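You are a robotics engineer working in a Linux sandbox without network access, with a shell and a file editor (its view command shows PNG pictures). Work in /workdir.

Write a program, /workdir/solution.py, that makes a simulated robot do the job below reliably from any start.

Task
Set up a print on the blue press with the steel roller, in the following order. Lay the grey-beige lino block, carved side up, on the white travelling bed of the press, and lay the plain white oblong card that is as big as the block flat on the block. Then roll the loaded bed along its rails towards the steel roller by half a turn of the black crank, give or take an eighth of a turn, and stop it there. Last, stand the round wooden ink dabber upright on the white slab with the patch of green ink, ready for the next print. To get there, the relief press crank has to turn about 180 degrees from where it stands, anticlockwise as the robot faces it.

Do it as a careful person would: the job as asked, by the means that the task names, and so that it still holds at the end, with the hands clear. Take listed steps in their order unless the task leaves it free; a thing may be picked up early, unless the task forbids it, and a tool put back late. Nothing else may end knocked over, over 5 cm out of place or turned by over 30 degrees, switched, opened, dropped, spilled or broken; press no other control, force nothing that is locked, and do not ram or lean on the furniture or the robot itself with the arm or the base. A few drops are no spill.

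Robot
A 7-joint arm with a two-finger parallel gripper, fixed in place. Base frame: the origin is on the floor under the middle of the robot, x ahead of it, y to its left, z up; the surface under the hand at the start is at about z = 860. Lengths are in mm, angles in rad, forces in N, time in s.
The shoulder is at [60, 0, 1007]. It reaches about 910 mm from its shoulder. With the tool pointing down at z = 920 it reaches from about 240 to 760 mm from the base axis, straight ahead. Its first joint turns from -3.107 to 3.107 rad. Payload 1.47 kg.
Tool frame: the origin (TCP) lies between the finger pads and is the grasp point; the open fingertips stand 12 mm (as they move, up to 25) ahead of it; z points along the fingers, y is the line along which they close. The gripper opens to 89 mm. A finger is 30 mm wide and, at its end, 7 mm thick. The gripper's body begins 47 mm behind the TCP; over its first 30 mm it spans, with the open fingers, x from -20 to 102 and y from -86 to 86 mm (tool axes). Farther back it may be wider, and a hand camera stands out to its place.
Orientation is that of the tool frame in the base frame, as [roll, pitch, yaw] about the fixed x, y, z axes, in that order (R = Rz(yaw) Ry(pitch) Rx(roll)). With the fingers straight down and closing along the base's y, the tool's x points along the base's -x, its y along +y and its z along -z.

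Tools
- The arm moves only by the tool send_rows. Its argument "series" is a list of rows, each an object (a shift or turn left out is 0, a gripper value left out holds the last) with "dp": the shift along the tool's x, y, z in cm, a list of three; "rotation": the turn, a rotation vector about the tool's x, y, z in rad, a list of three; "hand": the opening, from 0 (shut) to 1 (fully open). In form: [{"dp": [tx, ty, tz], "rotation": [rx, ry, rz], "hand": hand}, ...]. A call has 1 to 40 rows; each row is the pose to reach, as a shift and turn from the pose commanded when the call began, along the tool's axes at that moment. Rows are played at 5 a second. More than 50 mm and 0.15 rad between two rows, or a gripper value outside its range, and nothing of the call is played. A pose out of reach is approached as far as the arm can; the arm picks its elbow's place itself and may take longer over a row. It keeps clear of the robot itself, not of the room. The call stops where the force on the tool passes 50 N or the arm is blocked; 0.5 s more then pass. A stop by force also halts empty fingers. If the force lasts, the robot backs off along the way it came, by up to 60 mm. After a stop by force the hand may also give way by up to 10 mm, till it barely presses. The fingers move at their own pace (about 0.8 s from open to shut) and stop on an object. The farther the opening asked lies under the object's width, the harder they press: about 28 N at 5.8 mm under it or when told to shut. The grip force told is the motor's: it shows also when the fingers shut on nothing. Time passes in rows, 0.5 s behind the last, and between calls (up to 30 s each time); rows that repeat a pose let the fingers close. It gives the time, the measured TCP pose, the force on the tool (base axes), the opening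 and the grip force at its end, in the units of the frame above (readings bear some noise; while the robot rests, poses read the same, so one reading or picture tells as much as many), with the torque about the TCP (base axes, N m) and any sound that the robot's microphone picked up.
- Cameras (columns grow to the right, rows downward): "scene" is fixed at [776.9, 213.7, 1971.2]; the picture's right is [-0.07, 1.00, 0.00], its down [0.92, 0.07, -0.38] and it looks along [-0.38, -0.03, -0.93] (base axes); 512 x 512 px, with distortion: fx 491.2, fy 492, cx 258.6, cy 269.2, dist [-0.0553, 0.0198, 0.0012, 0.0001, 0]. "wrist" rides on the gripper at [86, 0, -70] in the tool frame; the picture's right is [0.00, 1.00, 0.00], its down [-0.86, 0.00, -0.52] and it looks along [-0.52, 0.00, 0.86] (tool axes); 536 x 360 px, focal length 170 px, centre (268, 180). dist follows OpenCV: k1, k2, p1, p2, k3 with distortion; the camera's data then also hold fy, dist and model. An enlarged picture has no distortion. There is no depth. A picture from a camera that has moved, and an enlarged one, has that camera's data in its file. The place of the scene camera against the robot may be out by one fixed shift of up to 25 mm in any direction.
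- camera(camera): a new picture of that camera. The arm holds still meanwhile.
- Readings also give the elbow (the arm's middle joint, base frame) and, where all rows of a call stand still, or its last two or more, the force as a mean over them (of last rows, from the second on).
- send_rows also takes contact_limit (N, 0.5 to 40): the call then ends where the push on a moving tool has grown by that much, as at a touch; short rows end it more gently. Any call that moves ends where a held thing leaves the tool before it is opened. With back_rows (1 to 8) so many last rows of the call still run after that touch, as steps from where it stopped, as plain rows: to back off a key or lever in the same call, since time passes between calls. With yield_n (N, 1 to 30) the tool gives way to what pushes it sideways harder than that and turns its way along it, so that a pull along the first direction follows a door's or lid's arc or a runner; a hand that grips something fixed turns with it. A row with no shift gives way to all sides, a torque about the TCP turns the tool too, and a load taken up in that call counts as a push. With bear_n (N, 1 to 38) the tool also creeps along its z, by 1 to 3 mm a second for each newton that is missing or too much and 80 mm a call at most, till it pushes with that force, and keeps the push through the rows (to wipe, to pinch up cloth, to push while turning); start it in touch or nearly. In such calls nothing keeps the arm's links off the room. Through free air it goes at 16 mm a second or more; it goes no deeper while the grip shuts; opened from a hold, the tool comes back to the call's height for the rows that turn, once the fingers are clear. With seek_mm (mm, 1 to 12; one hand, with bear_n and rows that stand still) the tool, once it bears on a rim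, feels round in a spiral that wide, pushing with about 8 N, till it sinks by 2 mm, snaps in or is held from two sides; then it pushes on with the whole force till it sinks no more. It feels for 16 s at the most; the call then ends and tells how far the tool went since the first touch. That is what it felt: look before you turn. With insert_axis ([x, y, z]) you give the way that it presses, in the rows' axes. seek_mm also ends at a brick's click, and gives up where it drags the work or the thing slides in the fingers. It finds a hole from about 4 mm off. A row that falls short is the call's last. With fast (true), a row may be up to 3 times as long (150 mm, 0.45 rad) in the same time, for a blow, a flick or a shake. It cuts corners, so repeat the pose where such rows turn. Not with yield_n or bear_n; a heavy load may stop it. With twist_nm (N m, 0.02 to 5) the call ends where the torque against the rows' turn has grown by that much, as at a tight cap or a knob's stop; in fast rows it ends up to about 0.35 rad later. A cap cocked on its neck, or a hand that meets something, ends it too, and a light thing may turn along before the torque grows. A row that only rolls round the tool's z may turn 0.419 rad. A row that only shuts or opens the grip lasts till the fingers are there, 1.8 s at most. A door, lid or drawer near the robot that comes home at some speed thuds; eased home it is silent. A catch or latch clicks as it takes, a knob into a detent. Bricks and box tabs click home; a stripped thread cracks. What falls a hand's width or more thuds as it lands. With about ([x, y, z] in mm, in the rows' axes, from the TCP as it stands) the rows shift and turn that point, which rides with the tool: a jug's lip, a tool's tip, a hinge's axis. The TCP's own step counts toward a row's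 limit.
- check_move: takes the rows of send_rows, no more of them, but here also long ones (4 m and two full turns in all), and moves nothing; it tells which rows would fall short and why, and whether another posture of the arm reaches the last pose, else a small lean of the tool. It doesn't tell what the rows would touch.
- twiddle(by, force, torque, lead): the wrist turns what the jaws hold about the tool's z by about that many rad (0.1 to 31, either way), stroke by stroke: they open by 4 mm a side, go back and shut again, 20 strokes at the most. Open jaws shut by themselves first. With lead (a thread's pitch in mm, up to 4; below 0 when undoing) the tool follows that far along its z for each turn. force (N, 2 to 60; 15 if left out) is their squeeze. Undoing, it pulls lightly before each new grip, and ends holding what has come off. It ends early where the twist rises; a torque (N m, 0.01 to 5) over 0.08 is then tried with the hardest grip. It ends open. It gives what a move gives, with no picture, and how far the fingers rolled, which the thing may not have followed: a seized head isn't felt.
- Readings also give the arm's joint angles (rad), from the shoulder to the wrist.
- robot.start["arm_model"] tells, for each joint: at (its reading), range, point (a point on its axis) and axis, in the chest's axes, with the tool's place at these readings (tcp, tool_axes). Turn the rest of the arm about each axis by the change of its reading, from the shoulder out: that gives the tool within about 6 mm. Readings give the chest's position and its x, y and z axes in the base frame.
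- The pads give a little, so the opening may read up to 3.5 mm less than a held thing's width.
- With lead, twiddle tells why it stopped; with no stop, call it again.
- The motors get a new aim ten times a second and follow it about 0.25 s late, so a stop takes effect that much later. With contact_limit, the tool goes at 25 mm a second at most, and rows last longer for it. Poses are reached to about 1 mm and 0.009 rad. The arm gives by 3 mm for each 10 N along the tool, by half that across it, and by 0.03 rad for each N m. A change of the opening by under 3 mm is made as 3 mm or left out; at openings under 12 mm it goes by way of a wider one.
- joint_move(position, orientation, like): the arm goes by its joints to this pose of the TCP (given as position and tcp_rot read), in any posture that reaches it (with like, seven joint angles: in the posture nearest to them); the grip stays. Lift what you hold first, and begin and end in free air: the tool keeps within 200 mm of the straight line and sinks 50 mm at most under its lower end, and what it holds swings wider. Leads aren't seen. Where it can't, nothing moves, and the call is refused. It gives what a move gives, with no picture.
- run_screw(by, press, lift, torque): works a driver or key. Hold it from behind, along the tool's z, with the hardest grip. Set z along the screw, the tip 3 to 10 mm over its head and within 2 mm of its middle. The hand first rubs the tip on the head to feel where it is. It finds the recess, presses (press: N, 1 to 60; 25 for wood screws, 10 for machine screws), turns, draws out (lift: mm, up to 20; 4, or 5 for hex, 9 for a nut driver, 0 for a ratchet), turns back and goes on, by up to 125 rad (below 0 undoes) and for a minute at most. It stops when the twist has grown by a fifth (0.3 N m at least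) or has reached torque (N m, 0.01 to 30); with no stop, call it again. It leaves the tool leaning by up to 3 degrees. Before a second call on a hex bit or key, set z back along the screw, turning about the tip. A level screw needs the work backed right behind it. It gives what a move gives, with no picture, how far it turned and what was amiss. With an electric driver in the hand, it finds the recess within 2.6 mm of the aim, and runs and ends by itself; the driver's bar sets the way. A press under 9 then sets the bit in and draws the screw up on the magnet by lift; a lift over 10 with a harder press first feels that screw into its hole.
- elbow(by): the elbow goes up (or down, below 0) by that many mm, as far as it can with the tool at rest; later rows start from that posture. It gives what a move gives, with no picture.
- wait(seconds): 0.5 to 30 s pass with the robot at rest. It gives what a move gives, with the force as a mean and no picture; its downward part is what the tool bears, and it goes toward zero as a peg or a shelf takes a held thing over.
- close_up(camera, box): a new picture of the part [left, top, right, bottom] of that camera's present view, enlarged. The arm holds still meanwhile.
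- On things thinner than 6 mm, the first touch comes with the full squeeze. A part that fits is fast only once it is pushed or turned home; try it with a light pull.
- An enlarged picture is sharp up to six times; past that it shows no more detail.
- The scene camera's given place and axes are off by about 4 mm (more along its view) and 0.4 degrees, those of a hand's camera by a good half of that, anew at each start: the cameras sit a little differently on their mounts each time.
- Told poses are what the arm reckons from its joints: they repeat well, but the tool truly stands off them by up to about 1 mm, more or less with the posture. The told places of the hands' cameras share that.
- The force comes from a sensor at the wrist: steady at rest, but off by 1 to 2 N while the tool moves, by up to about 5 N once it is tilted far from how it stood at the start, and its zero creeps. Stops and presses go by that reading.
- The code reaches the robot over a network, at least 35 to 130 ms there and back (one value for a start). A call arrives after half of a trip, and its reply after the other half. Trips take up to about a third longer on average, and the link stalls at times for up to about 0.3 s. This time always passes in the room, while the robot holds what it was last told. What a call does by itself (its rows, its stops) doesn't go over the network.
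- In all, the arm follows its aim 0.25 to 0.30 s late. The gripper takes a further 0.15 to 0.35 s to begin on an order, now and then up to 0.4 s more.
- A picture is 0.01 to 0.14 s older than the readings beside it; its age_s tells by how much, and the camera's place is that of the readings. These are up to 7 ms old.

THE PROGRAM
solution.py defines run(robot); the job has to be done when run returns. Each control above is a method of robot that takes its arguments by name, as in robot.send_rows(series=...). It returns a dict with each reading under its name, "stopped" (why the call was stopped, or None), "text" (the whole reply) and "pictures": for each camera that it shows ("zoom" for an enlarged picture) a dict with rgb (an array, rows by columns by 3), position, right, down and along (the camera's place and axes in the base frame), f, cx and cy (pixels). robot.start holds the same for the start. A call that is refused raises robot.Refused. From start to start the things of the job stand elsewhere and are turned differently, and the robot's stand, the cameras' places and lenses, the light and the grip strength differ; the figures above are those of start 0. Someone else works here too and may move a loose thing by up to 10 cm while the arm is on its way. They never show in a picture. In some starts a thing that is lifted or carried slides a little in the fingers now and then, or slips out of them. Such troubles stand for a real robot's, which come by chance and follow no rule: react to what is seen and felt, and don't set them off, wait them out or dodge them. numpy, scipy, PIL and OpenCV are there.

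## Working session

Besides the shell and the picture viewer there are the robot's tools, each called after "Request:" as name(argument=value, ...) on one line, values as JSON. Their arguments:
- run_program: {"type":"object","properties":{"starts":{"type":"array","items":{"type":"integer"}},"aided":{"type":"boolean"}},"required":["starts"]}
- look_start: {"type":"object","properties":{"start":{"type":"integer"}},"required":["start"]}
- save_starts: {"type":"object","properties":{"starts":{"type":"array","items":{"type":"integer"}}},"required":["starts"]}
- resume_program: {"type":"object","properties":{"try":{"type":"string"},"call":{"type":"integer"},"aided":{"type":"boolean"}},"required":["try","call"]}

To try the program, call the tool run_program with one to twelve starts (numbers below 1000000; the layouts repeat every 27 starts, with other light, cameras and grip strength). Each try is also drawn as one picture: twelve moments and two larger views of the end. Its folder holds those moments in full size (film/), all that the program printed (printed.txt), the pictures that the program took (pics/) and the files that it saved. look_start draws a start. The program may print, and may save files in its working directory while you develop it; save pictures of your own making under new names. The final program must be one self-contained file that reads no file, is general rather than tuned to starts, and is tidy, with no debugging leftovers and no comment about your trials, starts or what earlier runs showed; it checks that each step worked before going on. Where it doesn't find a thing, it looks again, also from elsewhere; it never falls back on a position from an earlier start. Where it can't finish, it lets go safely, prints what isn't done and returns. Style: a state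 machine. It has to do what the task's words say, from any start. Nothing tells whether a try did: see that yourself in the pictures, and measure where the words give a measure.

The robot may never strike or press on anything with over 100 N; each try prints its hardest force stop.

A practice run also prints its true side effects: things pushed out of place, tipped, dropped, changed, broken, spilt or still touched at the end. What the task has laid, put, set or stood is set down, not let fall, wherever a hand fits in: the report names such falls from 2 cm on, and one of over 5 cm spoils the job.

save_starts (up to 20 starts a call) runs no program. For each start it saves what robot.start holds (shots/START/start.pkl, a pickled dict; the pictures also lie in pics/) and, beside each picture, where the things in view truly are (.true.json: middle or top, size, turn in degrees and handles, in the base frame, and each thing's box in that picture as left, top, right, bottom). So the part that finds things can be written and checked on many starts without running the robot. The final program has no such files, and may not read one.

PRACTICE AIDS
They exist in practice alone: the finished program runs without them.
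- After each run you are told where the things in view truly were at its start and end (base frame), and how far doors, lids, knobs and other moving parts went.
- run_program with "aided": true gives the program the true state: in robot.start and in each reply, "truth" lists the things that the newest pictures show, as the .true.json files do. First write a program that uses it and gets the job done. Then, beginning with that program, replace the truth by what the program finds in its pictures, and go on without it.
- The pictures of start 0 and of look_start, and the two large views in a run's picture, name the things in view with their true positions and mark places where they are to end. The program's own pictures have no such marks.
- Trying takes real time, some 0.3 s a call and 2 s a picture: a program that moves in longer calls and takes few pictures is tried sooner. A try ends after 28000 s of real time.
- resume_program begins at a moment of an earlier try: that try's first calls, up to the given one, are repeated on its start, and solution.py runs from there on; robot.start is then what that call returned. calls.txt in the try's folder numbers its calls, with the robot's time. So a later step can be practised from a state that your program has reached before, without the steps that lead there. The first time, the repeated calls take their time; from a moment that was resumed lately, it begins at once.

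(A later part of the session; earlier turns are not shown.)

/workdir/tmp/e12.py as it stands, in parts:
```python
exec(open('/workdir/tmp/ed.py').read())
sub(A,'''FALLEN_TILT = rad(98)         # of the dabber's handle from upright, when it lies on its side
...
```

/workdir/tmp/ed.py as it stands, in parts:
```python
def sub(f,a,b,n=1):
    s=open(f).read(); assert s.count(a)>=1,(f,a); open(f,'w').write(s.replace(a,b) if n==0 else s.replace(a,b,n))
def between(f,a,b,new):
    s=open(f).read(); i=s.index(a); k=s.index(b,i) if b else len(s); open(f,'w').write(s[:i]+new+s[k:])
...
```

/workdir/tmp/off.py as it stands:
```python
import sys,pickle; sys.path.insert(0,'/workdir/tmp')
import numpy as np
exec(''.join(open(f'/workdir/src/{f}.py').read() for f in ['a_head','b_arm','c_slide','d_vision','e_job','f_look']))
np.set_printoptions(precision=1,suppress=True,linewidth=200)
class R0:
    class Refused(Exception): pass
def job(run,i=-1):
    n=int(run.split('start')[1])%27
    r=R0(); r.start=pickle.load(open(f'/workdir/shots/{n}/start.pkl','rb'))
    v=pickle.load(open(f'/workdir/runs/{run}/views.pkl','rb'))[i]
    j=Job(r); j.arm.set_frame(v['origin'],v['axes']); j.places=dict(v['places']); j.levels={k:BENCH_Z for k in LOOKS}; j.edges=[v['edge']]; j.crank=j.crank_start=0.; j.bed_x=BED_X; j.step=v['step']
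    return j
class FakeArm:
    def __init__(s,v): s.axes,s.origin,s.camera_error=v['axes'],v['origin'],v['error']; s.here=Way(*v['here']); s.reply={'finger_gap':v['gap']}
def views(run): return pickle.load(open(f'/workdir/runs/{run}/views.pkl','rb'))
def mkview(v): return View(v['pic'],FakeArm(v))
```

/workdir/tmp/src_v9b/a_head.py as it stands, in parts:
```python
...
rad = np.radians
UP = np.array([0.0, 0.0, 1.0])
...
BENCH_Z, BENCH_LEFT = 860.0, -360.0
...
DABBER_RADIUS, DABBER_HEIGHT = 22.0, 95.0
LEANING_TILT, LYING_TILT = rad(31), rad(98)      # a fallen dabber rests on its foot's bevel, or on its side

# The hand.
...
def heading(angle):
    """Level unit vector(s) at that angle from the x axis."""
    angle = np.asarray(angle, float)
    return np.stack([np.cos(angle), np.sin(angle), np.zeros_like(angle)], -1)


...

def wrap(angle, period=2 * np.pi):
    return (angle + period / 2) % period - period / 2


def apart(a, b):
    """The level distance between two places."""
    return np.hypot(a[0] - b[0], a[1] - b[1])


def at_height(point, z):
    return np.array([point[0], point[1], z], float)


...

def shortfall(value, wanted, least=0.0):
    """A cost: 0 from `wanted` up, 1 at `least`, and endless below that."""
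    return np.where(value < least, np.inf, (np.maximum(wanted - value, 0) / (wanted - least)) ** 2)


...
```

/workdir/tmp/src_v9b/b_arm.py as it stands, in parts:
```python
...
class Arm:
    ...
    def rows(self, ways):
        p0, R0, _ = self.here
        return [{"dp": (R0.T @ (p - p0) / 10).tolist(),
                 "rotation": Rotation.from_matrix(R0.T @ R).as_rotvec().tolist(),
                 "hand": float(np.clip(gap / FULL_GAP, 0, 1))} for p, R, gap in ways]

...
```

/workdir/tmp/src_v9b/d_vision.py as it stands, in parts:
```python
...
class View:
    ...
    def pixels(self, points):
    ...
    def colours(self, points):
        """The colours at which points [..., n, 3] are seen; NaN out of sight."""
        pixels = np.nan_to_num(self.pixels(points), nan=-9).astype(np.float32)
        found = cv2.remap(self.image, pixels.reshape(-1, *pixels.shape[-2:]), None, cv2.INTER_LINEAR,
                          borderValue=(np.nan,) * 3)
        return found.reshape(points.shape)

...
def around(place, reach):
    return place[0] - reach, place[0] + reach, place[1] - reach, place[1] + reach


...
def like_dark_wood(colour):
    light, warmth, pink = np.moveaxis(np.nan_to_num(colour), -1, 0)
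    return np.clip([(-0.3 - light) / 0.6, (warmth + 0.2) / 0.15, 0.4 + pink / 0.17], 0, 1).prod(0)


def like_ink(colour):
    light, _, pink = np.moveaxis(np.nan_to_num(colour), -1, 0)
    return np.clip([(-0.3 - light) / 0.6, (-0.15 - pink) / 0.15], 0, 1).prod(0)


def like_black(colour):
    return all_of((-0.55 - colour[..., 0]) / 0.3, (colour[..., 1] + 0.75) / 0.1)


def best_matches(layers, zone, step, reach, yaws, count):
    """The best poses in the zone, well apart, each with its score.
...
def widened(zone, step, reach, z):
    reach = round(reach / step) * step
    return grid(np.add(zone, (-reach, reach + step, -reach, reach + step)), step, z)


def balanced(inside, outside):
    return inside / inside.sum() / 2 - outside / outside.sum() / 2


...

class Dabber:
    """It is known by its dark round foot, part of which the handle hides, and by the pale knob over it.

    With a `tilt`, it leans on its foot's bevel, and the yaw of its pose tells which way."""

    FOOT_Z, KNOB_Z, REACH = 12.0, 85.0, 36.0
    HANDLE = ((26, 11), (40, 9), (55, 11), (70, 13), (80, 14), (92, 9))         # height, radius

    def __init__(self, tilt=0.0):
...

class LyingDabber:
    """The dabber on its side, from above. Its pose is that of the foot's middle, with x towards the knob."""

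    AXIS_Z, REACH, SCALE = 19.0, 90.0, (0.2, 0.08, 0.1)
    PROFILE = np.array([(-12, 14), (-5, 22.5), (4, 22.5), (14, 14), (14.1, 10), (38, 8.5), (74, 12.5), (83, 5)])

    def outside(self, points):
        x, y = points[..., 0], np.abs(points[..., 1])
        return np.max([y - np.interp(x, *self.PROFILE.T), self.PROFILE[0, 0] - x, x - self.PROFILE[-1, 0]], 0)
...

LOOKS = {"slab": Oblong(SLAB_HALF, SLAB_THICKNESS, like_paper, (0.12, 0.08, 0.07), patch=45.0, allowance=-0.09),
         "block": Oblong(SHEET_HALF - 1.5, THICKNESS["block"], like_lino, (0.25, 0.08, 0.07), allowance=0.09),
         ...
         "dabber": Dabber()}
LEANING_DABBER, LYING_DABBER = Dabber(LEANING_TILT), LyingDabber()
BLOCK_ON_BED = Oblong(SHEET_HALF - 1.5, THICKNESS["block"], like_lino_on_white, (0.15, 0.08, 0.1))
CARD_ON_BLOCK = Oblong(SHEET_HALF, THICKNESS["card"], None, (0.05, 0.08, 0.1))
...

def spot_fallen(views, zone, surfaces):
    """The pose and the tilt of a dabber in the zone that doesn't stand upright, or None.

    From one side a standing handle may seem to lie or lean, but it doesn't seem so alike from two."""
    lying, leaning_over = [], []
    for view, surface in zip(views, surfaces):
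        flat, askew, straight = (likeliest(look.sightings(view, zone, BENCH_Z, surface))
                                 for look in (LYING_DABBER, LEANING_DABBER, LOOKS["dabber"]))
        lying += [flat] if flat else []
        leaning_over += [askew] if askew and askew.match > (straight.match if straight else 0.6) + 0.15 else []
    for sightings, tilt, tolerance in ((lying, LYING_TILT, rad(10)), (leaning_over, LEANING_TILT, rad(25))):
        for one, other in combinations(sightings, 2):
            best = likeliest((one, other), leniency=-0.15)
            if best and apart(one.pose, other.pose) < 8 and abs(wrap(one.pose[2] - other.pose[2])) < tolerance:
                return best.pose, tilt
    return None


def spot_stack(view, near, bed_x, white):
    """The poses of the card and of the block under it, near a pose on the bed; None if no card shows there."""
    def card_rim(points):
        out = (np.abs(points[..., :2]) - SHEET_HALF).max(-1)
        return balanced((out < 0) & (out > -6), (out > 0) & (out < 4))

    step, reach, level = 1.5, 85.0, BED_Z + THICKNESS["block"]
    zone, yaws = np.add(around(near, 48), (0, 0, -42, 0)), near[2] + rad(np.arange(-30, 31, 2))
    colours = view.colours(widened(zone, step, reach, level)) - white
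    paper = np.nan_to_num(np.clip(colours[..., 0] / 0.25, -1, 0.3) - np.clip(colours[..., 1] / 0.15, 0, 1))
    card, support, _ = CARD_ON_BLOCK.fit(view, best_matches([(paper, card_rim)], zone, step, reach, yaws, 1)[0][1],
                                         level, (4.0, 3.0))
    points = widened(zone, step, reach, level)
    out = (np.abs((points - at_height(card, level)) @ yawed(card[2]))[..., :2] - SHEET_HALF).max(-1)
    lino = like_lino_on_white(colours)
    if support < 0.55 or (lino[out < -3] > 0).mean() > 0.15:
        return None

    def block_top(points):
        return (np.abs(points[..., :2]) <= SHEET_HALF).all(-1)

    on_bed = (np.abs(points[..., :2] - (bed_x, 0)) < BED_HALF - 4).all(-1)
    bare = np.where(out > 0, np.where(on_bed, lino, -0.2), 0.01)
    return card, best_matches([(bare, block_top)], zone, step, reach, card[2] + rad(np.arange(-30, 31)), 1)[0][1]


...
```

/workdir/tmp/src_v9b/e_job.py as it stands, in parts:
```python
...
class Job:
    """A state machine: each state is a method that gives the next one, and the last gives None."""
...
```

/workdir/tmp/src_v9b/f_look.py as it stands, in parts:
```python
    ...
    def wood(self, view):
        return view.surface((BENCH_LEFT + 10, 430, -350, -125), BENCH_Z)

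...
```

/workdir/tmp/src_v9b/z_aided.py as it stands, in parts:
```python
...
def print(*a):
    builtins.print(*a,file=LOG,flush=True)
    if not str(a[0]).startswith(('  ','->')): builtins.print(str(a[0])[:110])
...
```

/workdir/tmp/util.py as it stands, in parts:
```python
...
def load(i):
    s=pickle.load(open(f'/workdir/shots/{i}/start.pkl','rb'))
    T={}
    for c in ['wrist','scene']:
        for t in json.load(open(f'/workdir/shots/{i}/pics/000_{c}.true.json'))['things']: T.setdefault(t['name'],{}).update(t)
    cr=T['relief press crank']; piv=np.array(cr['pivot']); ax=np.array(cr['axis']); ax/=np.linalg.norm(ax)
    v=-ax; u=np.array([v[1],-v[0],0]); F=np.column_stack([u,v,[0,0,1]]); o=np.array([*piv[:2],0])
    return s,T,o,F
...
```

```bash
cd /workdir && cat > tmp/t30.py <<'E'
exec(open('/workdir/tmp/off.py').read())
D=pickle.load(open('/workdir/tmp/tri.pkl','rb')); rows=[]
for k,(run,i,W,m,tilt) in enumerate(D): print(k,run,i,m,tilt,W[0]['truth']['ink dabber'])
sel=[k for k,d in enumerate(D) if d[4]==31][:4]+[k for k,d in enumerate(D) if d[4]==98][:2]+[k for k,d in enumerate(D) if d[4]==0][:2]
for k in sel:
    run,i,W,m,tilt=D[k]; t=[]
    for w in W:
        v=mkview(w); c=v.pixels(m[None])[0].astype(int); im=np.pad(w['pic']['rgb'],((60,60),(60,60),(0,0)))[c[1]+20:c[1]+100,c[0]+20:c[0]+100]
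        t.append(cv2.resize(im,(200,200),interpolation=cv2.INTER_CUBIC))
    rows.append(np.hstack(t))
cv2.imwrite('/workdir/tmp/o.png',np.vstack([np.hstack(rows[i:i+2]) for i in range(0,8,2)])[...,::-1]); print(sel)
E
python tmp/t30.py | cut -c1-230
```

```text
0 076_start5020 28 [-185.8 -209.9  878. ] 98 {'name': 'ink dabber', 'centre': [410.0, -74.0, 878.0], 'size': [46.0, 46.0, 95.0], 'yaw': -164.0, 'tilt': 98, 'foot_top_z': [843.0, 914.0]}
1 076_start5020 36 [-155.8 -202.9  907. ] 0 {'name': 'ink dabber', 'centre': [417.0, -104.0, 907.0], 'size': [46.0, 46.0, 95.0], 'yaw': 127.0, 'tilt': 0, 'foot_top_z': [860.0, 955.0]}
2 076_start5020 44 [ 237.4 -288.9  915. ] 0 {'name': 'ink dabber', 'centre': [330.0, -497.0, 915.0], 'size': [46.0, 46.0, 95.0], 'yaw': 150.0, 'tilt': 0, 'foot_top_z': [868.0, 963.0]}
3 076_start5020 55 [ 277.1 -158.8  907. ] 31 {'name': 'ink dabber', 'centre': [460.0, -537.0, 907.0], 'size': [46.0, 46.0, 95.0], 'yaw': 49.0, 'tilt': 31, 'foot_top_z': [850.0, 964.0]}
4 076_start5020 61 [ 161.2 -202.1  907. ] 0 {'name': 'ink dabber', 'centre': [417.0, -421.0, 907.0], 'size': [46.0, 46.0, 95.0], 'yaw': 128.0, 'tilt': 0, 'foot_top_z': [860.0, 955.0]}
5 076_start5020 69 [ 237.4 -285.9  915. ] 0 {'name': 'ink dabber', 'centre': [333.0, -497.0, 915.0], 'size': [46.0, 46.0, 95.0], 'yaw': 116.0, 'tilt': 0, 'foot_top_z': [868.0, 963.0]}
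6 076_start5020 72 [ 108.5 -330.2  878. ] 98 {'name': 'ink dabber', 'centre': [289.0, -368.0, 878.0], 'size': [46.0, 46.0, 95.0], 'yaw': -59.0, 'tilt': 98, 'foot_top_z': [848.0, 908.0]}
7 076_start5020 82 [ 108.5 -330.2  878. ] 98 {'name': 'ink dabber', 'centre': [289.0, -368.0, 878.0], 'size': [46.0, 46.0, 95.0], 'yaw': -59.0, 'tilt': 98, 'foot_top_z': [848.0, 908.0]}
8 076_start5020 90 [ 100.4 -321.2  907. ] 0 {'name': 'ink dabber', 'centre': [298.0, -360.0, 907.0], 'size': [46.0, 46.0, 95.0], 'yaw': 103.0, 'tilt': 0, 'foot_top_z': [860.0, 955.0]}
9 076_start5020 98 [ 234.4 -290.9  915. ] 0 {'name': 'ink dabber', 'centre': [328.0, -494.0, 915.0], 'size': [46.0, 46.0, 95.0], 'yaw': 92.0, 'tilt': 0, 'foot_top_z': [868.0, 963.0]}
10 076_start5025 15 [-193.3 -216.1  878. ] 98 {'name': 'ink dabber', 'centre': [454.0, -167.0, 878.0], 'size': [46.0, 46.0, 95.0], 'yaw': 34.0, 'tilt': 98, 'foot_top_z': [842.0, 915.0]}
11 076_start5025 23 [-193.3 -216.1  878. ] 98 {'name': 'ink dabber', 'centre': [454.0, -167.0, 878.0], 'size': [46.0, 46.0, 95.0], 'yaw': 34.0, 'tilt': 98, 'foot_top_z': [842.0, 915.0]}
12 076_start5025 45 [-193.3 -216.1  878. ] 98 {'name': 'ink dabber', 'centre': [454.0, -167.0, 878.0], 'size': [46.0, 46.0, 95.0], 'yaw': 34.0, 'tilt': 98, 'foot_top_z': [842.0, 915.0]}
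13 076_start5025 53 [-193.3 -216.1  878. ] 98 {'name': 'ink dabber', 'centre': [454.0, -167.0, 878.0], 'size': [46.0, 46.0, 95.0], 'yaw': 34.0, 'tilt': 98, 'foot_top_z': [842.0, 915.0]}
14 076_start5025 78 [-193.3 -216.1  878. ] 98 {'name': 'ink dabber', 'centre': [454.0, -167.0, 878.0], 'size': [46.0, 46.0, 95.0], 'yaw': 34.0, 'tilt': 98, 'foot_top_z': [842.0, 915.0]}
15 076_start5025 86 [-242.3 -206.1  907. ] 0 {'name': 'ink dabber', 'centre': [464.0, -118.0, 907.0], 'size': [46.0, 46.0, 95.0], 'yaw': -28.0, 'tilt': 0, 'foot_top_z': [860.0, 955.0]}
16 076_start5025 94 [ 322.7 -179.6  915. ] 0 {'name': 'ink dabber', 'centre': [491.0, -683.0, 915.0], 'size': [46.0, 46.0, 95.0], 'yaw': -105.0, 'tilt': 0, 'foot_top_z': [868.0, 963.0]}
17 076_start5025 104 [ 215.7 -221.5  907. ] 31 {'name': 'ink dabber', 'centre': [449.0, -576.0, 907.0], 'size': [46.0, 46.0, 95.0], 'yaw': -89.0, 'tilt': 31, 'foot_top_z': [852.0, 962.0]}
18 076_start5025 112 [ 215.7 -221.5  907. ] 31 {'name': 'ink dabber', 'centre': [449.0, -576.0, 907.0], 'size': [46.0, 46.0, 95.0], 'yaw': -89.0, 'tilt': 31, 'foot_top_z': [852.0, 962.0]}
19 076_start5025 120 [ 337.7 -170.6  915. ] 31 {'name': 'ink dabber', 'centre': [500.0, -698.0, 915.0], 'size': [46.0, 46.0, 95.0], 'yaw': -101.0, 'tilt': 31, 'foot_top_z': [857.0, 972.0]}
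20 076_start5025 123 [ 128.7 -268.4  878. ] 98 {'name': 'ink dabber', 'centre': [402.0, -489.0, 878.0], 'size': [46.0, 46.0, 95.0], 'yaw': -113.0, 'tilt': 98, 'foot_top_z': [841.0, 916.0]}
21 076_start5025 143 [ 173.7 -254.5  878. ] 98 {'name': 'ink dabber', 'centre': [416.0, -534.0, 878.0], 'size': [46.0, 46.0, 95.0], 'yaw': -118.0, 'tilt': 98, 'foot_top_z': [841.0, 915.0]}
22 076_start5025 157 [ 196.6 -277.5  878. ] 98 {'name': 'ink dabber', 'centre': [393.0, -557.0, 878.0], 'size': [46.0, 46.0, 95.0], 'yaw': 178.0, 'tilt': 98, 'foot_top_z': [841.0, 915.0]}
23 076_start5025 181 [ 195.6 -282.5  878. ] 98 {'name': 'ink dabber', 'centre': [388.0, -556.0, 878.0], 'size': [46.0, 46.0, 95.0], 'yaw': 176.0, 'tilt': 98, 'foot_top_z': [841.0, 915.0]}
24 076_start5025 189 [ 195.6 -281.5  878. ] 98 {'name': 'ink dabber', 'centre': [389.0, -556.0, 878.0], 'size': [46.0, 46.0, 95.0], 'yaw': 176.0, 'tilt': 98, 'foot_top_z': [841.0, 915.0]}
25 076_start5025 208 [ 195.6 -281.5  878. ] 98 {'name': 'ink dabber', 'centre': [389.0, -556.0, 878.0], 'size': [46.0, 46.0, 95.0], 'yaw': 176.0, 'tilt': 98, 'foot_top_z': [841.0, 915.0]}
26 076_start5025 218 [ 195.6 -280.5  878. ] 98 {'name': 'ink dabber', 'centre': [390.0, -556.0, 878.0], 'size': [46.0, 46.0, 95.0], 'yaw': 176.0, 'tilt': 98, 'foot_top_z': [841.0, 915.0]}
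27 076_start5025 226 [ 195.6 -281.5  878. ] 98 {'name': 'ink dabber', 'centre': [389.0, -556.0, 878.0], 'size': [46.0, 46.0, 95.0], 'yaw': 176.0, 'tilt': 98, 'foot_top_z': [841.0, 915.0]}
28 076_start5026 27 [-271.2 -291.2  878. ] 98 {'name': 'ink dabber', 'centre': [89.0, 328.0, 878.0], 'size': [46.0, 46.0, 95.0], 'yaw': -97.0, 'tilt': 98, 'foot_top_z': [842.0, 914.0]}
29 076_start5026 35 [-260.2 -278.2  907. ] 0 {'name': 'ink dabber', 'centre': [100.0, 341.0, 907.0], 'size': [46.0, 46.0, 95.0], 'yaw': -49.0, 'tilt': 0, 'foot_top_z': [860.0, 955.0]}
30 076_start5026 43 [ 222.9 -234.2  915. ] 0 {'name': 'ink dabber', 'centre': [583.0, 386.0, 915.0], 'size': [46.0, 46.0, 95.0], 'yaw': -52.0, 'tilt': 0, 'foot_top_z': [868.0, 963.0]}
31 076_start5026 51 [ 112. -203.  907.] 0 {'name': 'ink dabber', 'centre': [472.0, 417.0, 907.0], 'size': [46.0, 46.0, 95.0], 'yaw': 12.0, 'tilt': 0, 'foot_top_z': [860.0, 955.0]}
32 076_start5026 59 [ 207.9 -235.2  915. ] 0 {'name': 'ink dabber', 'centre': [568.0, 385.0, 915.0], 'size': [46.0, 46.0, 95.0], 'yaw': 9.0, 'tilt': 0, 'foot_top_z': [868.0, 963.0]}
33 076_start5026 62 [ 116.7 -349.   878. ] 98 {'name': 'ink dabber', 'centre': [477.0, 271.0, 878.0], 'size': [46.0, 46.0, 95.0], 'yaw': 99.0, 'tilt': 98, 'foot_top_z': [845.0, 911.0]}
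34 076_start5026 83 [  81.  -204.9  878. ] 98 {'name': 'ink dabber', 'centre': [441.0, 415.0, 878.0], 'size': [46.0, 46.0, 95.0], 'yaw': -1.0, 'tilt': 98, 'foot_top_z': [845.0, 911.0]}
35 076_start5026 100 [ 117. -220.  880.] 95 {'name': 'ink dabber', 'centre': [477.0, 400.0, 880.0], 'size': [46.0, 46.0, 95.0], 'yaw': -67.0, 'tilt': 95, 'foot_top_z': [843.0, 916.0]}
36 076_start5026 121 [ 136.9 -234.   882. ] 92 {'name': 'ink dabber', 'centre': [497.0, 386.0, 882.0], 'size': [46.0, 46.0, 95.0], 'yaw': -88.0, 'tilt': 92, 'foot_top_z': [848.0, 916.0]}
37 076_start5026 141 [ 133.9 -234.   882. ] 92 {'name': 'ink dabber', 'centre': [494.0, 386.0, 882.0], 'size': [46.0, 46.0, 95.0], 'yaw': -88.0, 'tilt': 92, 'foot_top_z': [848.0, 916.0]}
38 076_start5026 160 [ 134.9 -233.   882. ] 92 {'name': 'ink dabber', 'centre': [495.0, 387.0, 882.0], 'size': [46.0, 46.0, 95.0], 'yaw': -89.0, 'tilt': 92, 'foot_top_z': [848.0, 916.0]}
39 076_start5026 180 [ 134.9 -235.   882. ] 92 {'name': 'ink dabber', 'centre': [495.0, 385.0, 882.0], 'size': [46.0, 46.0, 95.0], 'yaw': -86.0, 'tilt': 92, 'foot_top_z': [848.0, 916.0]}
40 076_start5026 200 [ 134.9 -233.   882. ] 92 {'name': 'ink dabber', 'centre': [495.0, 387.0, 882.0], 'size': [46.0, 46.0, 95.0], 'yaw': -89.0, 'tilt': 92, 'foot_top_z': [848.0, 916.0]}
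[3, 17, 18, 19, 0, 6, 1, 2]
```

View /workdir/tmp/o.png

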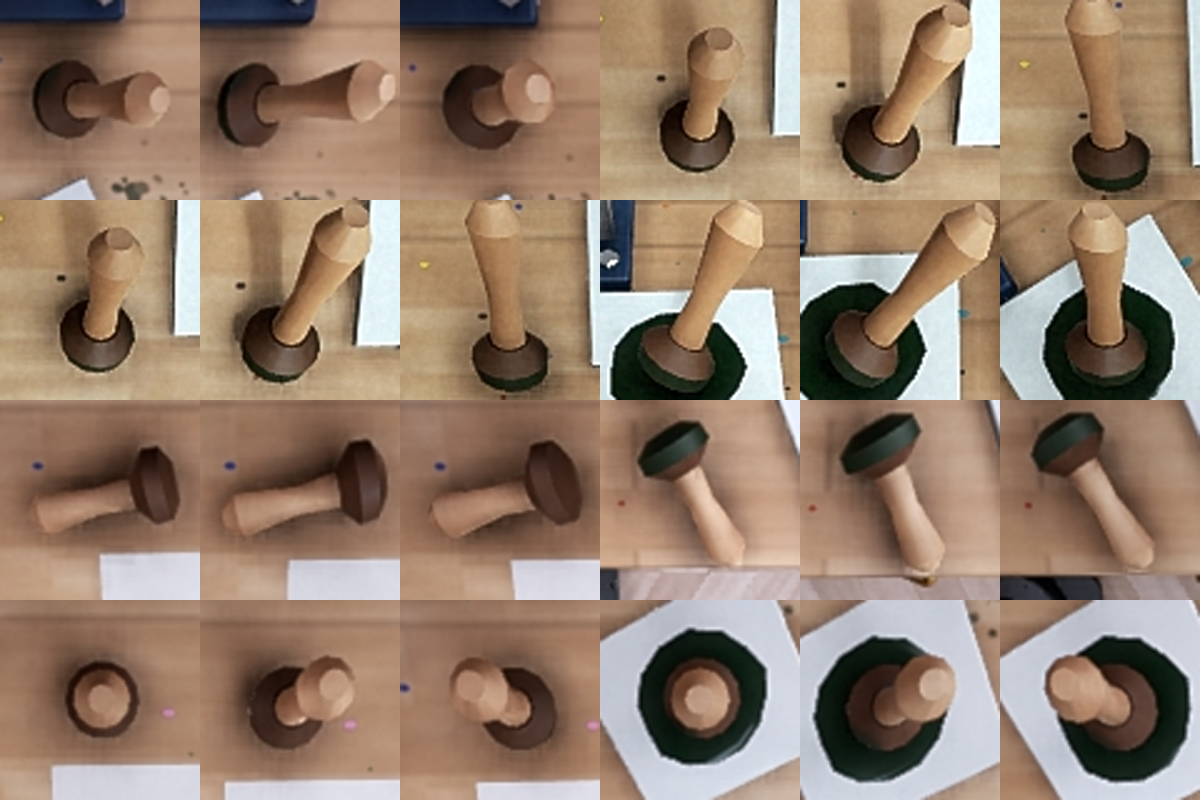

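```bash
cd /workdir && cat > tmp/t31.py <<'E'
exec(open('/workdir/tmp/off.py').read())
import time
D=pickle.load(open('/workdir/tmp/tri.pkl','rb'))
def unit(v): return v/np.maximum(np.linalg.norm(v,axis=-1,keepdims=True),1e-9)
FOOT=np.array([(-12,13),(-5,22.5),(3,22.5),(13,12)],float); KNOB=np.array([(72,12.5),(83,6)],float)
SHAFT=np.array([(20,9),(30,8.5),(40,8.8),(50,10),(60,11),(68,12)],float)
SCALE=(0.2,0.08,0.1)
def foot_z(tilt): return np.interp(tilt,(0,LEANING_TILT,LYING_TILT),(12.,17.5,22.))
def silhouette(middles,axes,eye):
    middles,axes=middles[:,None],axes[:,None]
    parts=[]
    for rings,count in ((FOOT,14),(KNOB,10)):
        sight=unit(middles+rings[:,0].mean()*axes-eye); side=unit(np.cross(axes,sight)); fore=np.cross(sight,side)
        a=(np.arange(count)+.5)*2*np.pi/count
        u=np.cos(a)[:,None]*fore+np.sin(a)[:,None]*side
        along=(u*axes).sum(-1,keepdims=True); across=u-along*axes
        h,r=np.moveaxis(rings[(rings[:,0]*along+rings[:,1]*np.sqrt(1-along**2)).argmax(-1)],-1,0)
        parts.append((middles+h[...,None]*axes+r[...,None]*unit(across),u))
    side=unit(np.cross(axes,middles-eye))
    for s in (1,-1): parts.append((middles+SHAFT[:,:1]*axes+s*SHAFT[:,1:]*side,s*side+0*SHAFT[:,:1]))
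    return [np.concatenate(c,1) for c in zip(*parts)]
def score(views,poses,level,w=2.):
    middles=np.column_stack([poses[:,:2],level+foot_z(poses[:,3])]); axes=heading(poses[:,2])*np.sin(poses[:,3:])+UP*np.cos(poses[:,3:])
    E=[]
    for v in views:
        rim,n=silhouette(middles,axes,v.eye)
        c=[v.colours(rim+o*w*n) for o in (-3,-1,1,3)]
        within,across,beyond=np.linalg.norm(np.diff(c,axis=0)/SCALE,axis=-1)
        E.append(across-np.minimum(within,beyond))
    E=np.hstack(E); return np.nan_to_num(np.tanh(E/1.5)).mean(1),(E>.4).mean(1)
def fit(views,seed,level,tilt):
    pose=np.array([*seed[:2],0,tilt])
    for reach,step,turns in ((9,3.,np.arange(0,360,6)),(2,1.,np.arange(-6,7,1.5))):
        s=np.arange(-reach,reach+1,step)
        poses=pose+np.array(list(product(s,s,rad(turns) if tilt else [0],[0])))
        m,sup=score(views,poses,level); k=m.argmax(); pose=poses[k]
    return m[k],sup[k],pose
if __name__=='__main__':
  for k,(run,i,W,m,tilt) in enumerate(D):
    if k in (11,12,13,14,24,25,26,27,38,39,40): continue
    V=[mkview(w) for w in W]; t0=time.time()
    # seed: multi-view dark blob
    zone=around(m,70); level=868. if m[2]>912 else 860.
    def blob(p):
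        r=np.linalg.norm(p,axis=-1); return balanced(r<19,(r>25)&(r<34))
    L=[]
    for v in V:
        c=v.colours(widened(zone,2.,36.,level+17))-Job.wood(None,v)
        L.append((np.maximum(like_dark_wood(c),like_ink(c)*(level==860)),blob))
    sm,seed=best_matches(L,zone,2.,36.,[0.],1)[0]
    R=[fit(V,seed,level,t) for t in (0.,LEANING_TILT,LYING_TILT)]
    b=max(R,key=lambda r:r[0]); p=b[2]; c=at_height(p,level+foot_z(p[3]))+35.5*(heading(p[2])*np.sin(p[3])+UP*np.cos(p[3]))
    print(k,tilt,'seed %.2f'%sm,seed[:2]-p[:2],' '.join('%.2f/%.2f'%r[:2] for r in R),'->',round(np.degrees(p[3])),round(np.degrees(p[2])),c-m,'%.1fs'%(time.time()-t0))
E
python tmp/t31.py
```

```text
0 98 seed 1.04 [-4.  2.] 0.41/0.52 0.48/0.61 0.69/0.81 -> 98 195 [ 0.   0.9 -0.9] 0.3s
1 0 seed 0.55 [ 0. -3.] 0.74/0.88 0.50/0.59 0.45/0.56 -> 0 0 [0.  1.  0.5] 0.3s
2 0 seed 0.63 [-1.  3.] 0.80/0.92 0.60/0.70 0.50/0.61 -> 0 0 [-1.   1.   0.5] 0.4s
3 31 seed 0.89 [-1. -1.] 0.46/0.61 0.79/0.91 0.54/0.65 -> 31 -2 [-0.7  0.5  0.9] 0.4s
4 0 seed 0.62 [ 1. -1.] 0.74/0.84 0.52/0.64 0.45/0.56 -> 0 0 [-1.   1.   0.5] 0.4s
5 0 seed 0.56 [-1.  3.] 0.80/0.90 0.58/0.68 0.51/0.58 -> 0 0 [-1.   1.   0.5] 0.3s
6 98 seed 0.91 [-2. -1.] 0.51/0.57 0.40/0.52 0.71/0.87 -> 98 300 [-0.4  0.6 -0.9] 0.3s
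7 98 seed 0.92 [-3.  0.] 0.46/0.58 0.41/0.50 0.71/0.85 -> 98 300 [ 0.6 -0.4 -0.9] 0.4s
8 0 seed 0.62 [-2. -3.] 0.76/0.91 0.49/0.60 0.47/0.56 -> 0 0 [0.  1.  0.5] 0.3s
9 0 seed 0.57 [ 0. -2.] 0.84/0.94 0.61/0.69 0.52/0.59 -> 0 0 [0.  0.  0.5] 0.3s
10 98 seed 0.95 [-4.  6.] 0.42/0.69 0.48/0.64 0.71/0.84 -> 98 15 [ 2.   1.1 -0.9] 0.3s
15 0 seed 0.65 [-2.  2.] 0.74/0.86 0.49/0.57 0.48/0.58 -> 0 0 [0.  0.  0.5] 0.3s
16 0 seed 0.71 [-3. -1.] 0.92/0.97 0.67/0.77 0.62/0.69 -> 0 0 [ 1.  -1.   0.5] 0.3s
17 31 seed 0.79 [-3. -1.] 0.45/0.60 0.80/0.88 0.49/0.62 -> 31 78 [0.8 0.9 0.9] 0.3s
18 31 seed 0.80 [-2. -1.] 0.46/0.60 0.80/0.91 0.50/0.59 -> 31 79 [1.3 1.  0.9] 0.4s
19 31 seed 0.59 [-1.  5.] 0.54/0.62 0.85/0.93 0.65/0.75 -> 31 40 [ 0.9 -1.1  0.9] 0.3s
20 98 seed 0.92 [-2.  5.] 0.48/0.61 0.48/0.61 0.71/0.91 -> 98 72 [ 0.9  0.4 -0.9] 0.4s
21 98 seed 0.86 [0. 1.] 0.49/0.54 0.46/0.64 0.72/0.87 -> 98 66 [ 0.3  1.1 -0.9] 0.4s
22 98 seed 0.98 [1. 4.] 0.47/0.62 0.46/0.63 0.71/0.90 -> 98 3 [ 0.1 -0.2 -0.9] 0.3s
23 98 seed 1.03 [-1.  4.] 0.44/0.59 0.43/0.62 0.69/0.89 -> 98 0 [ 2.2  0.  -0.9] 0.3s
28 98 seed 0.92 [-4.  2.] 0.46/0.67 0.51/0.69 0.84/0.95 -> 98 194 [-0.2 -0.2 -0.9] 0.4s
29 0 seed 0.54 [-3.  1.] 0.70/0.81 0.51/0.63 0.43/0.52 -> 0 0 [ 1.  -1.   0.5] 0.3s
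30 0 seed 0.65 [1. 3.] 0.79/0.90 0.64/0.75 0.53/0.63 -> 0 0 [-1.  -1.   0.5] 0.4s
31 0 seed 0.53 [-3.  3.] 0.77/0.88 0.56/0.70 0.55/0.61 -> 0 0 [-1.  -1.   0.5] 0.3s
32 0 seed 0.61 [-3.  2.] 0.78/0.88 0.60/0.68 0.52/0.56 -> 0 0 [-1.  -0.   0.5] 0.3s
33 98 seed 0.97 [-4.  2.] 0.49/0.65 0.51/0.69 0.72/0.84 -> 98 188 [-0.9 -0.6 -0.9] 0.3s
34 98 seed 1.04 [-1.  2.] 0.50/0.66 0.51/0.63 0.73/0.81 -> 98 87 [ 0.8  1.1 -0.9] 0.3s
35 95 seed 0.86 [-1.  3.] 0.50/0.67 0.53/0.71 0.80/0.86 -> 98 18 [ 0.4 -0.1 -2.9] 0.3s
36 92 seed 0.90 [-2.  2.] 0.55/0.70 0.56/0.73 0.84/0.91 -> 98 2 [ 1.1  0.9 -4.9] 0.3s
37 92 seed 0.89 [-3.  2.] 0.47/0.71 0.54/0.69 0.84/0.92 -> 98 0 [ 2.2  0.  -4.9] 0.3s
```

```bash
cd /workdir && cat > tmp/e40.py <<'E'
exec(open('/workdir/tmp/ed.py').read())
old=open('/workdir/tmp/dv.bak').read()
i=old.index('class Dabber:'); k=old.index('class LyingDabber') if 'class LyingDabber' in old else old.index('LOOKS = {')
between(D,'class Dabber:','LOOKS = {',old[i:k])
sub(D,'LEANING_DABBER, LYING_DABBER = Dabber(LEANING_TILT), LyingDabber()\n','')
between(D,'def spot_fallen','def spot_stack','''def dabber_outline(middles, axes, eye):
    """Points [pose, n] on the outline of dabbers with those foot middles and axes, and their outward normals."""
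    middles, axes, parts = middles[:, None], axes[:, None], []
    for rings, count in ((DABBER_FOOT, 14), (DABBER_KNOB, 10)):
        sight = unit(middles + rings[:, 0].mean() * axes - eye)
        side, angles = unit(np.cross(axes, sight)), (np.arange(count)[:, None] + 0.5) * 2 * np.pi / count
        normals = np.cos(angles) * np.cross(sight, side) + np.sin(angles) * side
        along = (normals * axes).sum(-1, keepdims=True)
        outermost = rings[(rings[:, 0] * along + rings[:, 1] * np.sqrt(1 - along ** 2)).argmax(-1)]
        parts.append((middles + outermost[..., :1] * axes + outermost[..., 1:] * unit(normals - along * axes), normals))
    for sense in (1, -1):
        normals = sense * np.repeat(unit(np.cross(axes, middles - eye)), len(DABBER_SHAFT), 1)
        parts.append((middles + DABBER_SHAFT[:, :1] * axes + DABBER_SHAFT[:, 1:] * normals, normals))
    return [np.concatenate(column, 1) for column in zip(*parts)]


def fit_dabber(views, rough, level, tilt):
    """How well the outline of a dabber with that tilt shows near a place (to 1), and its best pose there."""
    pose = at_height(rough, 0.0)
    for shifts, turns in ((np.arange(-12, 13, 3), np.arange(0, 360, 6)), (np.arange(-2, 3), np.arange(-6, 7, 1.5))):
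        poses = pose + np.array(list(product(shifts, shifts, rad(turns) if tilt else [0.0])))
        middles = poses * (1, 1, 0) + (level + foot_height(tilt)) * UP
        axes, scores = np.sin(tilt) * heading(poses[:, 2]) + np.cos(tilt) * UP, 0.0
        for view in views:
            rim, normals = dabber_outline(middles, axes, view.eye)
            colours = [view.colours(rim + out * normals) for out in (-6, -2, 2, 6)]
            within, across, beyond = np.linalg.norm(np.diff(colours, axis=0) / (0.2, 0.08, 0.1), axis=-1)
            scores += np.nan_to_num(np.tanh((across - np.minimum(within, beyond)) / 1.5)).mean(1) / len(views)
        pose = poses[scores.argmax()]
    return scores.max(), pose


def dark_spots(views, surfaces, zone, count):
    """The places in the zone that are most like the dabber's foot at any tilt, each with its match (to 1)."""
    def weigh(points):
        radius = np.linalg.norm(points, axis=-1)
        return balanced(radius < 19, (radius > 25) & (radius < 34)) * 2 / len(views)

    points = widened(zone, 2.0, 36.0, BENCH_Z + 20)
    layers = [(like_dark_wood(view.colours(points) - surface), weigh) for view, surface in zip(views, surfaces)]
    return best_matches(layers, zone, 2.0, 36.0, [0.0], count)


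''')
between(D,'def like_ink','def like_black','')
sub(A,'''LEANING_TILT, LYING_TILT = rad(31), rad(98)      # a fallen dabber rests on its foot's bevel, or on its side
''','''DABBER_TILTS = rad([0, 31, 98])       # it rests upright, on its foot's bevel, or on its side
DABBER_FOOT = np.array([(-12, 13), (-5, 22.5), (3, 22.5), (13, 12)])       # from the foot's middle, and radius
DABBER_SHAFT = np.array([(20, 9), (30, 8.5), (40, 8.8), (50, 10), (60, 11), (68, 12)])
DABBER_KNOB = np.array([(72, 12.5), (83, 6)])
''')
sub(A,'def wrap(','''def unit(vectors):
    return vectors / np.maximum(np.linalg.norm(vectors, axis=-1, keepdims=True), 1e-9)


def wrap(''')
sub(A,'def shortfall(','''def foot_height(tilt):
    """How high the middle of the dabber's foot is over what bears it."""
    return np.interp(tilt, DABBER_TILTS, (12.0, 17.5, 22.5))


def shortfall(''')
E
python tmp/e40.py; grep -n "def unit\|unit *=" src/*.py; sed -n '/^class Dabber/,/^LOOKS/p' src/d_vision.py
cat > tmp/t32.py <<'E'
exec(open('/workdir/tmp/off.py').read())
import time
D=pickle.load(open('/workdir/tmp/tri.pkl','rb'))
for k,(run,i,W,m,tilt) in enumerate(D):
    if k in (11,12,13,14,24,25,26,27,38,39,40): continue
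    V=[mkview(w) for w in W]; t0=time.time(); level=868. if m[2]>912 else 860.
    S=[Job.wood(None,v) for v in V]; out=[]
    for sm,seed in dark_spots(V,S,around(m,110),3):
        R=[(*fit_dabber(V,seed,level,t),t) for t in DABBER_TILTS]
        b=max(R,key=lambda r:r[0]); p,t=b[1:]; c=at_height(p,level+foot_height(t))+35.5*(heading(p[2])*np.sin(t)+UP*np.cos(t))
        out.append('[%.2f d%2.0f %.2f t%2d err%3.0f]'%(sm,apart(seed,p),b[0],round(np.degrees(t)),apart(c,m)))
    v=V[1]; o2=[]
    for sm,seed in dark_spots([v],S[1:2],(BENCH_LEFT+12,400,-380,-100),3): o2.append('%.2f@%3.0f'%(sm,apart(seed,m)))
    print(k,tilt,*out,*o2,'%.1fs'%(time.time()-t0))
E
python tmp/t32.py
```

```text
src/a_head.py:72:def unit(vectors):
class Dabber:
    """It is known by its dark round foot, part of which the handle hides, and by the pale knob over it."""

    FOOT_Z, KNOB_Z, REACH = 12.0, 85.0, 36.0
    HANDLE = ((26, 11), (40, 9), (55, 11), (70, 13), (80, 14), (92, 9))         # height, radius

    def off_handle(self, points, eye):
        """How far points of the foot's plane lie outside the handle's image; all is given from the foot's middle."""
        spreads = [(eye[2] / (eye[2] - height + self.FOOT_Z), radius) for height, radius in self.HANDLE]
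        return np.min([np.linalg.norm(points[..., :2] - eye[:2] * (1 - spread), axis=-1) - radius * spread
                       for spread, radius in spreads], 0)

    def weigh(self, points, eye=None):
        out = np.linalg.norm(points, axis=-1) - DABBER_RADIUS
        off = np.inf if eye is None else self.off_handle(points, eye)
        return balanced((out < -0.5) & (out > -12) & (off > 1), (out < 8) & ((out > 0.5) & (off > 1) | (off < -2)))

    def sightings(self, view, zone, level, surface):
        def best(zone, step, weigh, count):
            points = widened(zone, step, self.REACH, level + self.FOOT_Z)
            evidence = like_dark_wood(view.colours(points) - surface) * (points[..., 0] > BENCH_LEFT)
            return best_matches([(evidence, weigh)], zone, step, self.REACH, [0.0], count)

        rim = DABBER_RADIUS * heading(np.arange(17) * np.pi / 8)
        for _, rough in best(zone, 3.0, self.weigh, 4):
            eye = view.eye - at_height(rough, level + self.FOOT_Z)
            match, pose = best(around(rough, 16), 1.0, lambda points: self.weigh(points, eye), 1)[0]
            middle = at_height(pose, level + self.FOOT_Z)
            normals = rim[self.off_handle(1.15 * rim, view.eye - middle) > 1] / DABBER_RADIUS
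            normals = normals[middle[0] + (DABBER_RADIUS + 5) * normals[:, 0] > BENCH_LEFT]
            inner, outer = (view.colours(middle + normals[None] * (DABBER_RADIUS + out))[0] for out in (-4, 5))
            wood_ends = like_dark_wood(inner - surface) - like_dark_wood(outer - surface) > 0.3
            lighter, _, pinker = (outer - inner).T
            step, seen = wood_ends | (lighter > 0.22) | (pinker < -0.2), np.isfinite(lighter)
            light, warmth, _ = view.colours(at_height(pose, level + self.KNOB_Z)[None, None])[0, 0] - surface
            match *= 3.3 if light > -0.65 and warmth > -0.15 else 1.8
            yield Sighting(pose, match, step[seen].sum() / max(seen.sum(), 1), seen.sum() / max(len(seen), 6))


class FallenDabber:
    """The dabber on its side, from above. Its pose is that of the foot's middle, with x towards the knob."""

    AXIS_Z, REACH, SCALE = 19.0, 90.0, (0.2, 0.08, 0.1)
    PROFILE = np.array([(-12, 14), (-5, 22.5), (4, 22.5), (14, 14), (14.1, 10), (38, 8.5), (74, 12.5), (83, 5)])

    def outside(self, points):
        x, y = points[..., 0], np.abs(points[..., 1])
        return np.max([y - np.interp(x, *self.PROFILE.T), self.PROFILE[0, 0] - x, x - self.PROFILE[-1, 0]], 0)

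    def weigh(self, points):
        out, x = self.outside(points), points[..., 0]
        return balanced((out < 0) & (x < 13), (out > 1) & (out < 9) & (x < 10) | (out < -3) & (x > 20) & (x < 70))

    def weigh_rim(self, points):
        out, by_handle = self.outside(points), points[..., 0] > 24
        return balanced(by_handle & (np.abs(out) < 2.5), by_handle & ((out < -5) | (out > 6) & (out < 11)))

    def fit(self, view, pose, level):
        """The pose near the given one at which the outline shows best, its support, and how much of it is seen."""
        right, left = (np.pad(self.PROFILE * (1, side), ((0, 0), (0, 1))) for side in (-1, 1))
        pieces = pieces_of([*left[3::-1], *right[:4]], 2) + pieces_of([*right[4:], *left[:3:-1]], 4)
        rim, normals, _ = (np.array(column) for column in zip(*pieces))
        poses = pose + np.array(list(product(np.arange(-4.0, 5), repeat=3))) * (1, 1, 0.025)
        middles = poses * (1, 1, 0) + (level + self.AXIS_Z) * UP
        colours = [view.colours(placed(rim + out * normals, middles, yawed(poses[:, 2]))) for out in (-6, -2, 2, 6)]
        within, across, beyond = np.linalg.norm(np.diff(colours, axis=0) / self.SCALE, axis=-1)
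        edges = across - np.minimum(within, beyond)
        best = np.nan_to_num(np.tanh(edges / 1.5)).sum(1).argmax()
        seen = np.isfinite(edges[best])
        return poses[best], (edges[best] > 0.4).sum() / max(seen.sum(), 1), seen.mean()

    def sightings(self, view, zone, level, surface):
        colours = view.colours(widened(zone, 2.0, self.REACH, level + self.AXIS_Z)) - surface
        change = np.linalg.norm(np.gradient(colours / self.SCALE, axis=(0, 1)), axis=(0, 3))
        foot = np.maximum(like_dark_wood(colours), like_ink(colours))
        layers = [(1.5 * foot, self.weigh), (all_of(change / 0.5), self.weigh_rim)]
        for match, pose in best_matches(layers, zone, 2.0, self.REACH, rad(np.arange(0, 360, 6)), 3):
            pose, support, seen = self.fit(view, pose, level)
            core = placed(grid((22, 71, -3, 4), 2.0, self.AXIS_Z), at_height(pose, level), yawed(pose[2]))
            colours = view.colours(core).mean(0) - surface
            wooden = (colours[:, 0] > -0.5) & (woodiness(colours) > -0.04) & (colours[:, 2] > -0.06)
            yield Sighting(pose, match - (1 - wooden.mean()), support, seen)


LOOKS = {"slab": Oblong(SLAB_HALF, SLAB_THICKNESS, like_paper, (0.12, 0.08, 0.07), patch=45.0, allowance=-0.09),
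0 98 [0.69 d 4 0.68 t98 err  1] [0.32 d18 0.39 t 0 err 31] [0.21 d18 0.47 t31 err 11] 0.67@ 31 0.32@ 34 0.26@162 1.6s
1 0 [0.36 d 3 0.74 t 0 err  1] [0.24 d13 0.45 t31 err 19] [0.18 d14 0.37 t31 err 17] 0.58@  8 0.43@ 25 0.24@ 22 1.6s
2 0 [0.43 d 3 0.80 t 0 err  1] [0.13 d 9 0.53 t 0 err 17] [0.11 d18 0.72 t 0 err  0] 0.66@  4 0.25@ 25 0.21@ 23 1.7s
3 31 [0.58 d 3 0.79 t31 err  1] [0.32 d15 0.49 t98 err 60] [0.23 d 7 0.56 t98 err 28] 0.55@ 23 0.31@ 31 0.23@ 26 1.6s
4 0 [0.41 d 1 0.74 t 0 err  1] [0.17 d17 0.46 t31 err 20] [0.15 d13 0.44 t31 err 15] 0.62@  7 0.28@ 26 0.26@256 1.7s
5 0 [0.38 d 3 0.80 t 0 err  1] [0.14 d 3 0.51 t 0 err 19] [0.13 d18 0.56 t31 err 19] 0.53@  4 0.25@ 24 0.17@ 18 1.6s
6 98 [0.24 d15 0.49 t 0 err 30] [0.17 d 7 0.71 t98 err  1] [0.11 d10 0.41 t98 err 51] 0.26@ 14 0.17@ 33 0.15@456 1.5s
7 98 [0.23 d16 0.49 t98 err  4] [0.16 d 7 0.71 t98 err  1] [0.10 d13 0.40 t98 err 39] 0.26@ 14 0.16@ 34 0.13@ 19 1.6s
8 0 [0.41 d 4 0.76 t 0 err  1] [0.18 d15 0.41 t31 err 18] [0.13 d13 0.42 t31 err 18] 0.68@  6 0.27@ 22 0.22@ 21 1.6s
9 0 [0.39 d 2 0.84 t 0 err  0] [0.16 d18 0.51 t31 err 19] [0.13 d17 0.55 t31 err 20] 0.56@  3 0.22@ 21 0.21@ 22 1.5s
10 98 [0.63 d 7 0.71 t98 err  2] [0.23 d 5 0.41 t31 err  9] [0.21 d14 0.71 t98 err  2] 0.67@ 39 0.25@ 19 0.24@ 21 1.5s
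15 0 [0.42 d 3 0.74 t 0 err  0] [0.29 d13 0.44 t31 err 19] [0.18 d17 0.42 t 0 err 14] 0.69@  8 0.33@ 25 0.19@ 20 1.6s
16 0 [0.48 d 3 0.92 t 0 err  1] [0.37 d12 0.47 t31 err115] [0.25 d16 0.57 t98 err 44] 0.56@  3 0.24@ 23 0.19@ 23 1.7s
17 31 [0.48 d 3 0.80 t31 err  1] [0.28 d13 0.50 t31 err  3] [0.13 d11 0.43 t31 err 19] 0.51@ 14 0.21@ 34 0.17@ 21 1.5s
18 31 [0.47 d 4 0.80 t31 err  2] [0.26 d11 0.46 t31 err  5] [0.13 d10 0.47 t31 err  7] 0.45@ 14 0.28@ 28 0.15@ 17 1.6s
19 31 [0.39 d 7 0.85 t31 err  1] [0.35 d16 0.50 t31 err100] [0.26 d12 0.47 t31 err121] 0.39@ 13 0.26@ 30 0.15@ 18 1.6s
20 98 [0.28 d 8 0.42 t31 err 29] [0.15 d 9 0.49 t98 err  3] [0.14 d17 0.39 t31 err 27] 0.26@ 25 0.22@ 25 0.19@ 12 1.6s
21 98 [0.33 d11 0.42 t31 err 19] [0.16 d11 0.38 t31 err 12] [0.15 d13 0.48 t98 err  9] 0.31@ 17 0.20@ 17 0.15@ 35 1.6s
22 98 [0.18 d14 0.42 t98 err 10] [0.17 d18 0.41 t98 err  8] [0.15 d 7 0.72 t98 err  1] 0.16@  6 0.15@ 23 0.11@ 53 1.5s
23 98 [0.19 d11 0.46 t 0 err 21] [0.17 d17 0.41 t98 err  6] [0.16 d 6 0.69 t98 err  2] 0.16@ 22 0.14@  9 0.11@ 52 1.6s
28 98 [0.61 d 4 0.84 t98 err  0] [0.34 d 8 0.58 t31 err132] [0.26 d17 0.43 t31 err 15] 0.56@ 33 0.30@ 34 0.17@ 29 1.7s
29 0 [0.36 d 6 0.59 t98 err149] [0.35 d 1 0.70 t 0 err  1] [0.26 d18 0.61 t98 err170] 0.68@  8 0.27@ 26 0.19@ 28 1.6s
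30 0 [0.45 d 5 0.79 t 0 err  1] [0.17 d13 0.54 t31 err 18] [0.13 d16 0.53 t98 err 27] 0.64@  5 0.24@ 22 0.20@ 25 1.5s
31 0 [0.34 d 4 0.77 t 0 err  1] [0.27 d 2 0.48 t31 err  8] [0.11 d13 0.47 t98 err 24] 0.63@  8 0.30@ 24 0.23@292 1.5s
32 0 [0.42 d 4 0.78 t 0 err  1] [0.20 d16 0.54 t31 err 19] [0.10 d13 0.54 t31 err 18] 0.62@  6 0.24@ 23 0.16@ 26 1.4s
33 98 [0.24 d10 0.51 t31 err  7] [0.15 d 4 0.43 t31 err 20] [0.10 d 9 0.47 t98 err 44] 0.33@ 18 0.19@ 32 0.13@ 38 1.5s
34 98 [0.32 d 6 0.47 t31 err 30] [0.14 d13 0.73 t98 err  1] [0.11 d11 0.47 t98 err  2] 0.30@ 23 0.15@419 0.15@ 27 1.6s
35 95 [0.16 d 9 0.58 t98 err 10] [0.14 d20 0.72 t98 err  4] [0.14 d13 0.80 t98 err  0] 0.19@ 11 0.17@ 26 0.15@456 1.5s
36 92 [0.19 d15 0.80 t98 err  3] [0.16 d 9 0.85 t98 err  1] [0.12 d17 0.52 t98 err 11] 0.17@266 0.14@ 15 0.10@ 57 1.6s
37 92 [0.18 d 9 0.84 t98 err  2] [0.17 d15 0.76 t98 err  5] [0.13 d13 0.55 t98 err 12] 0.14@ 41 0.13@ 24 0.10@ 61 1.5s
```

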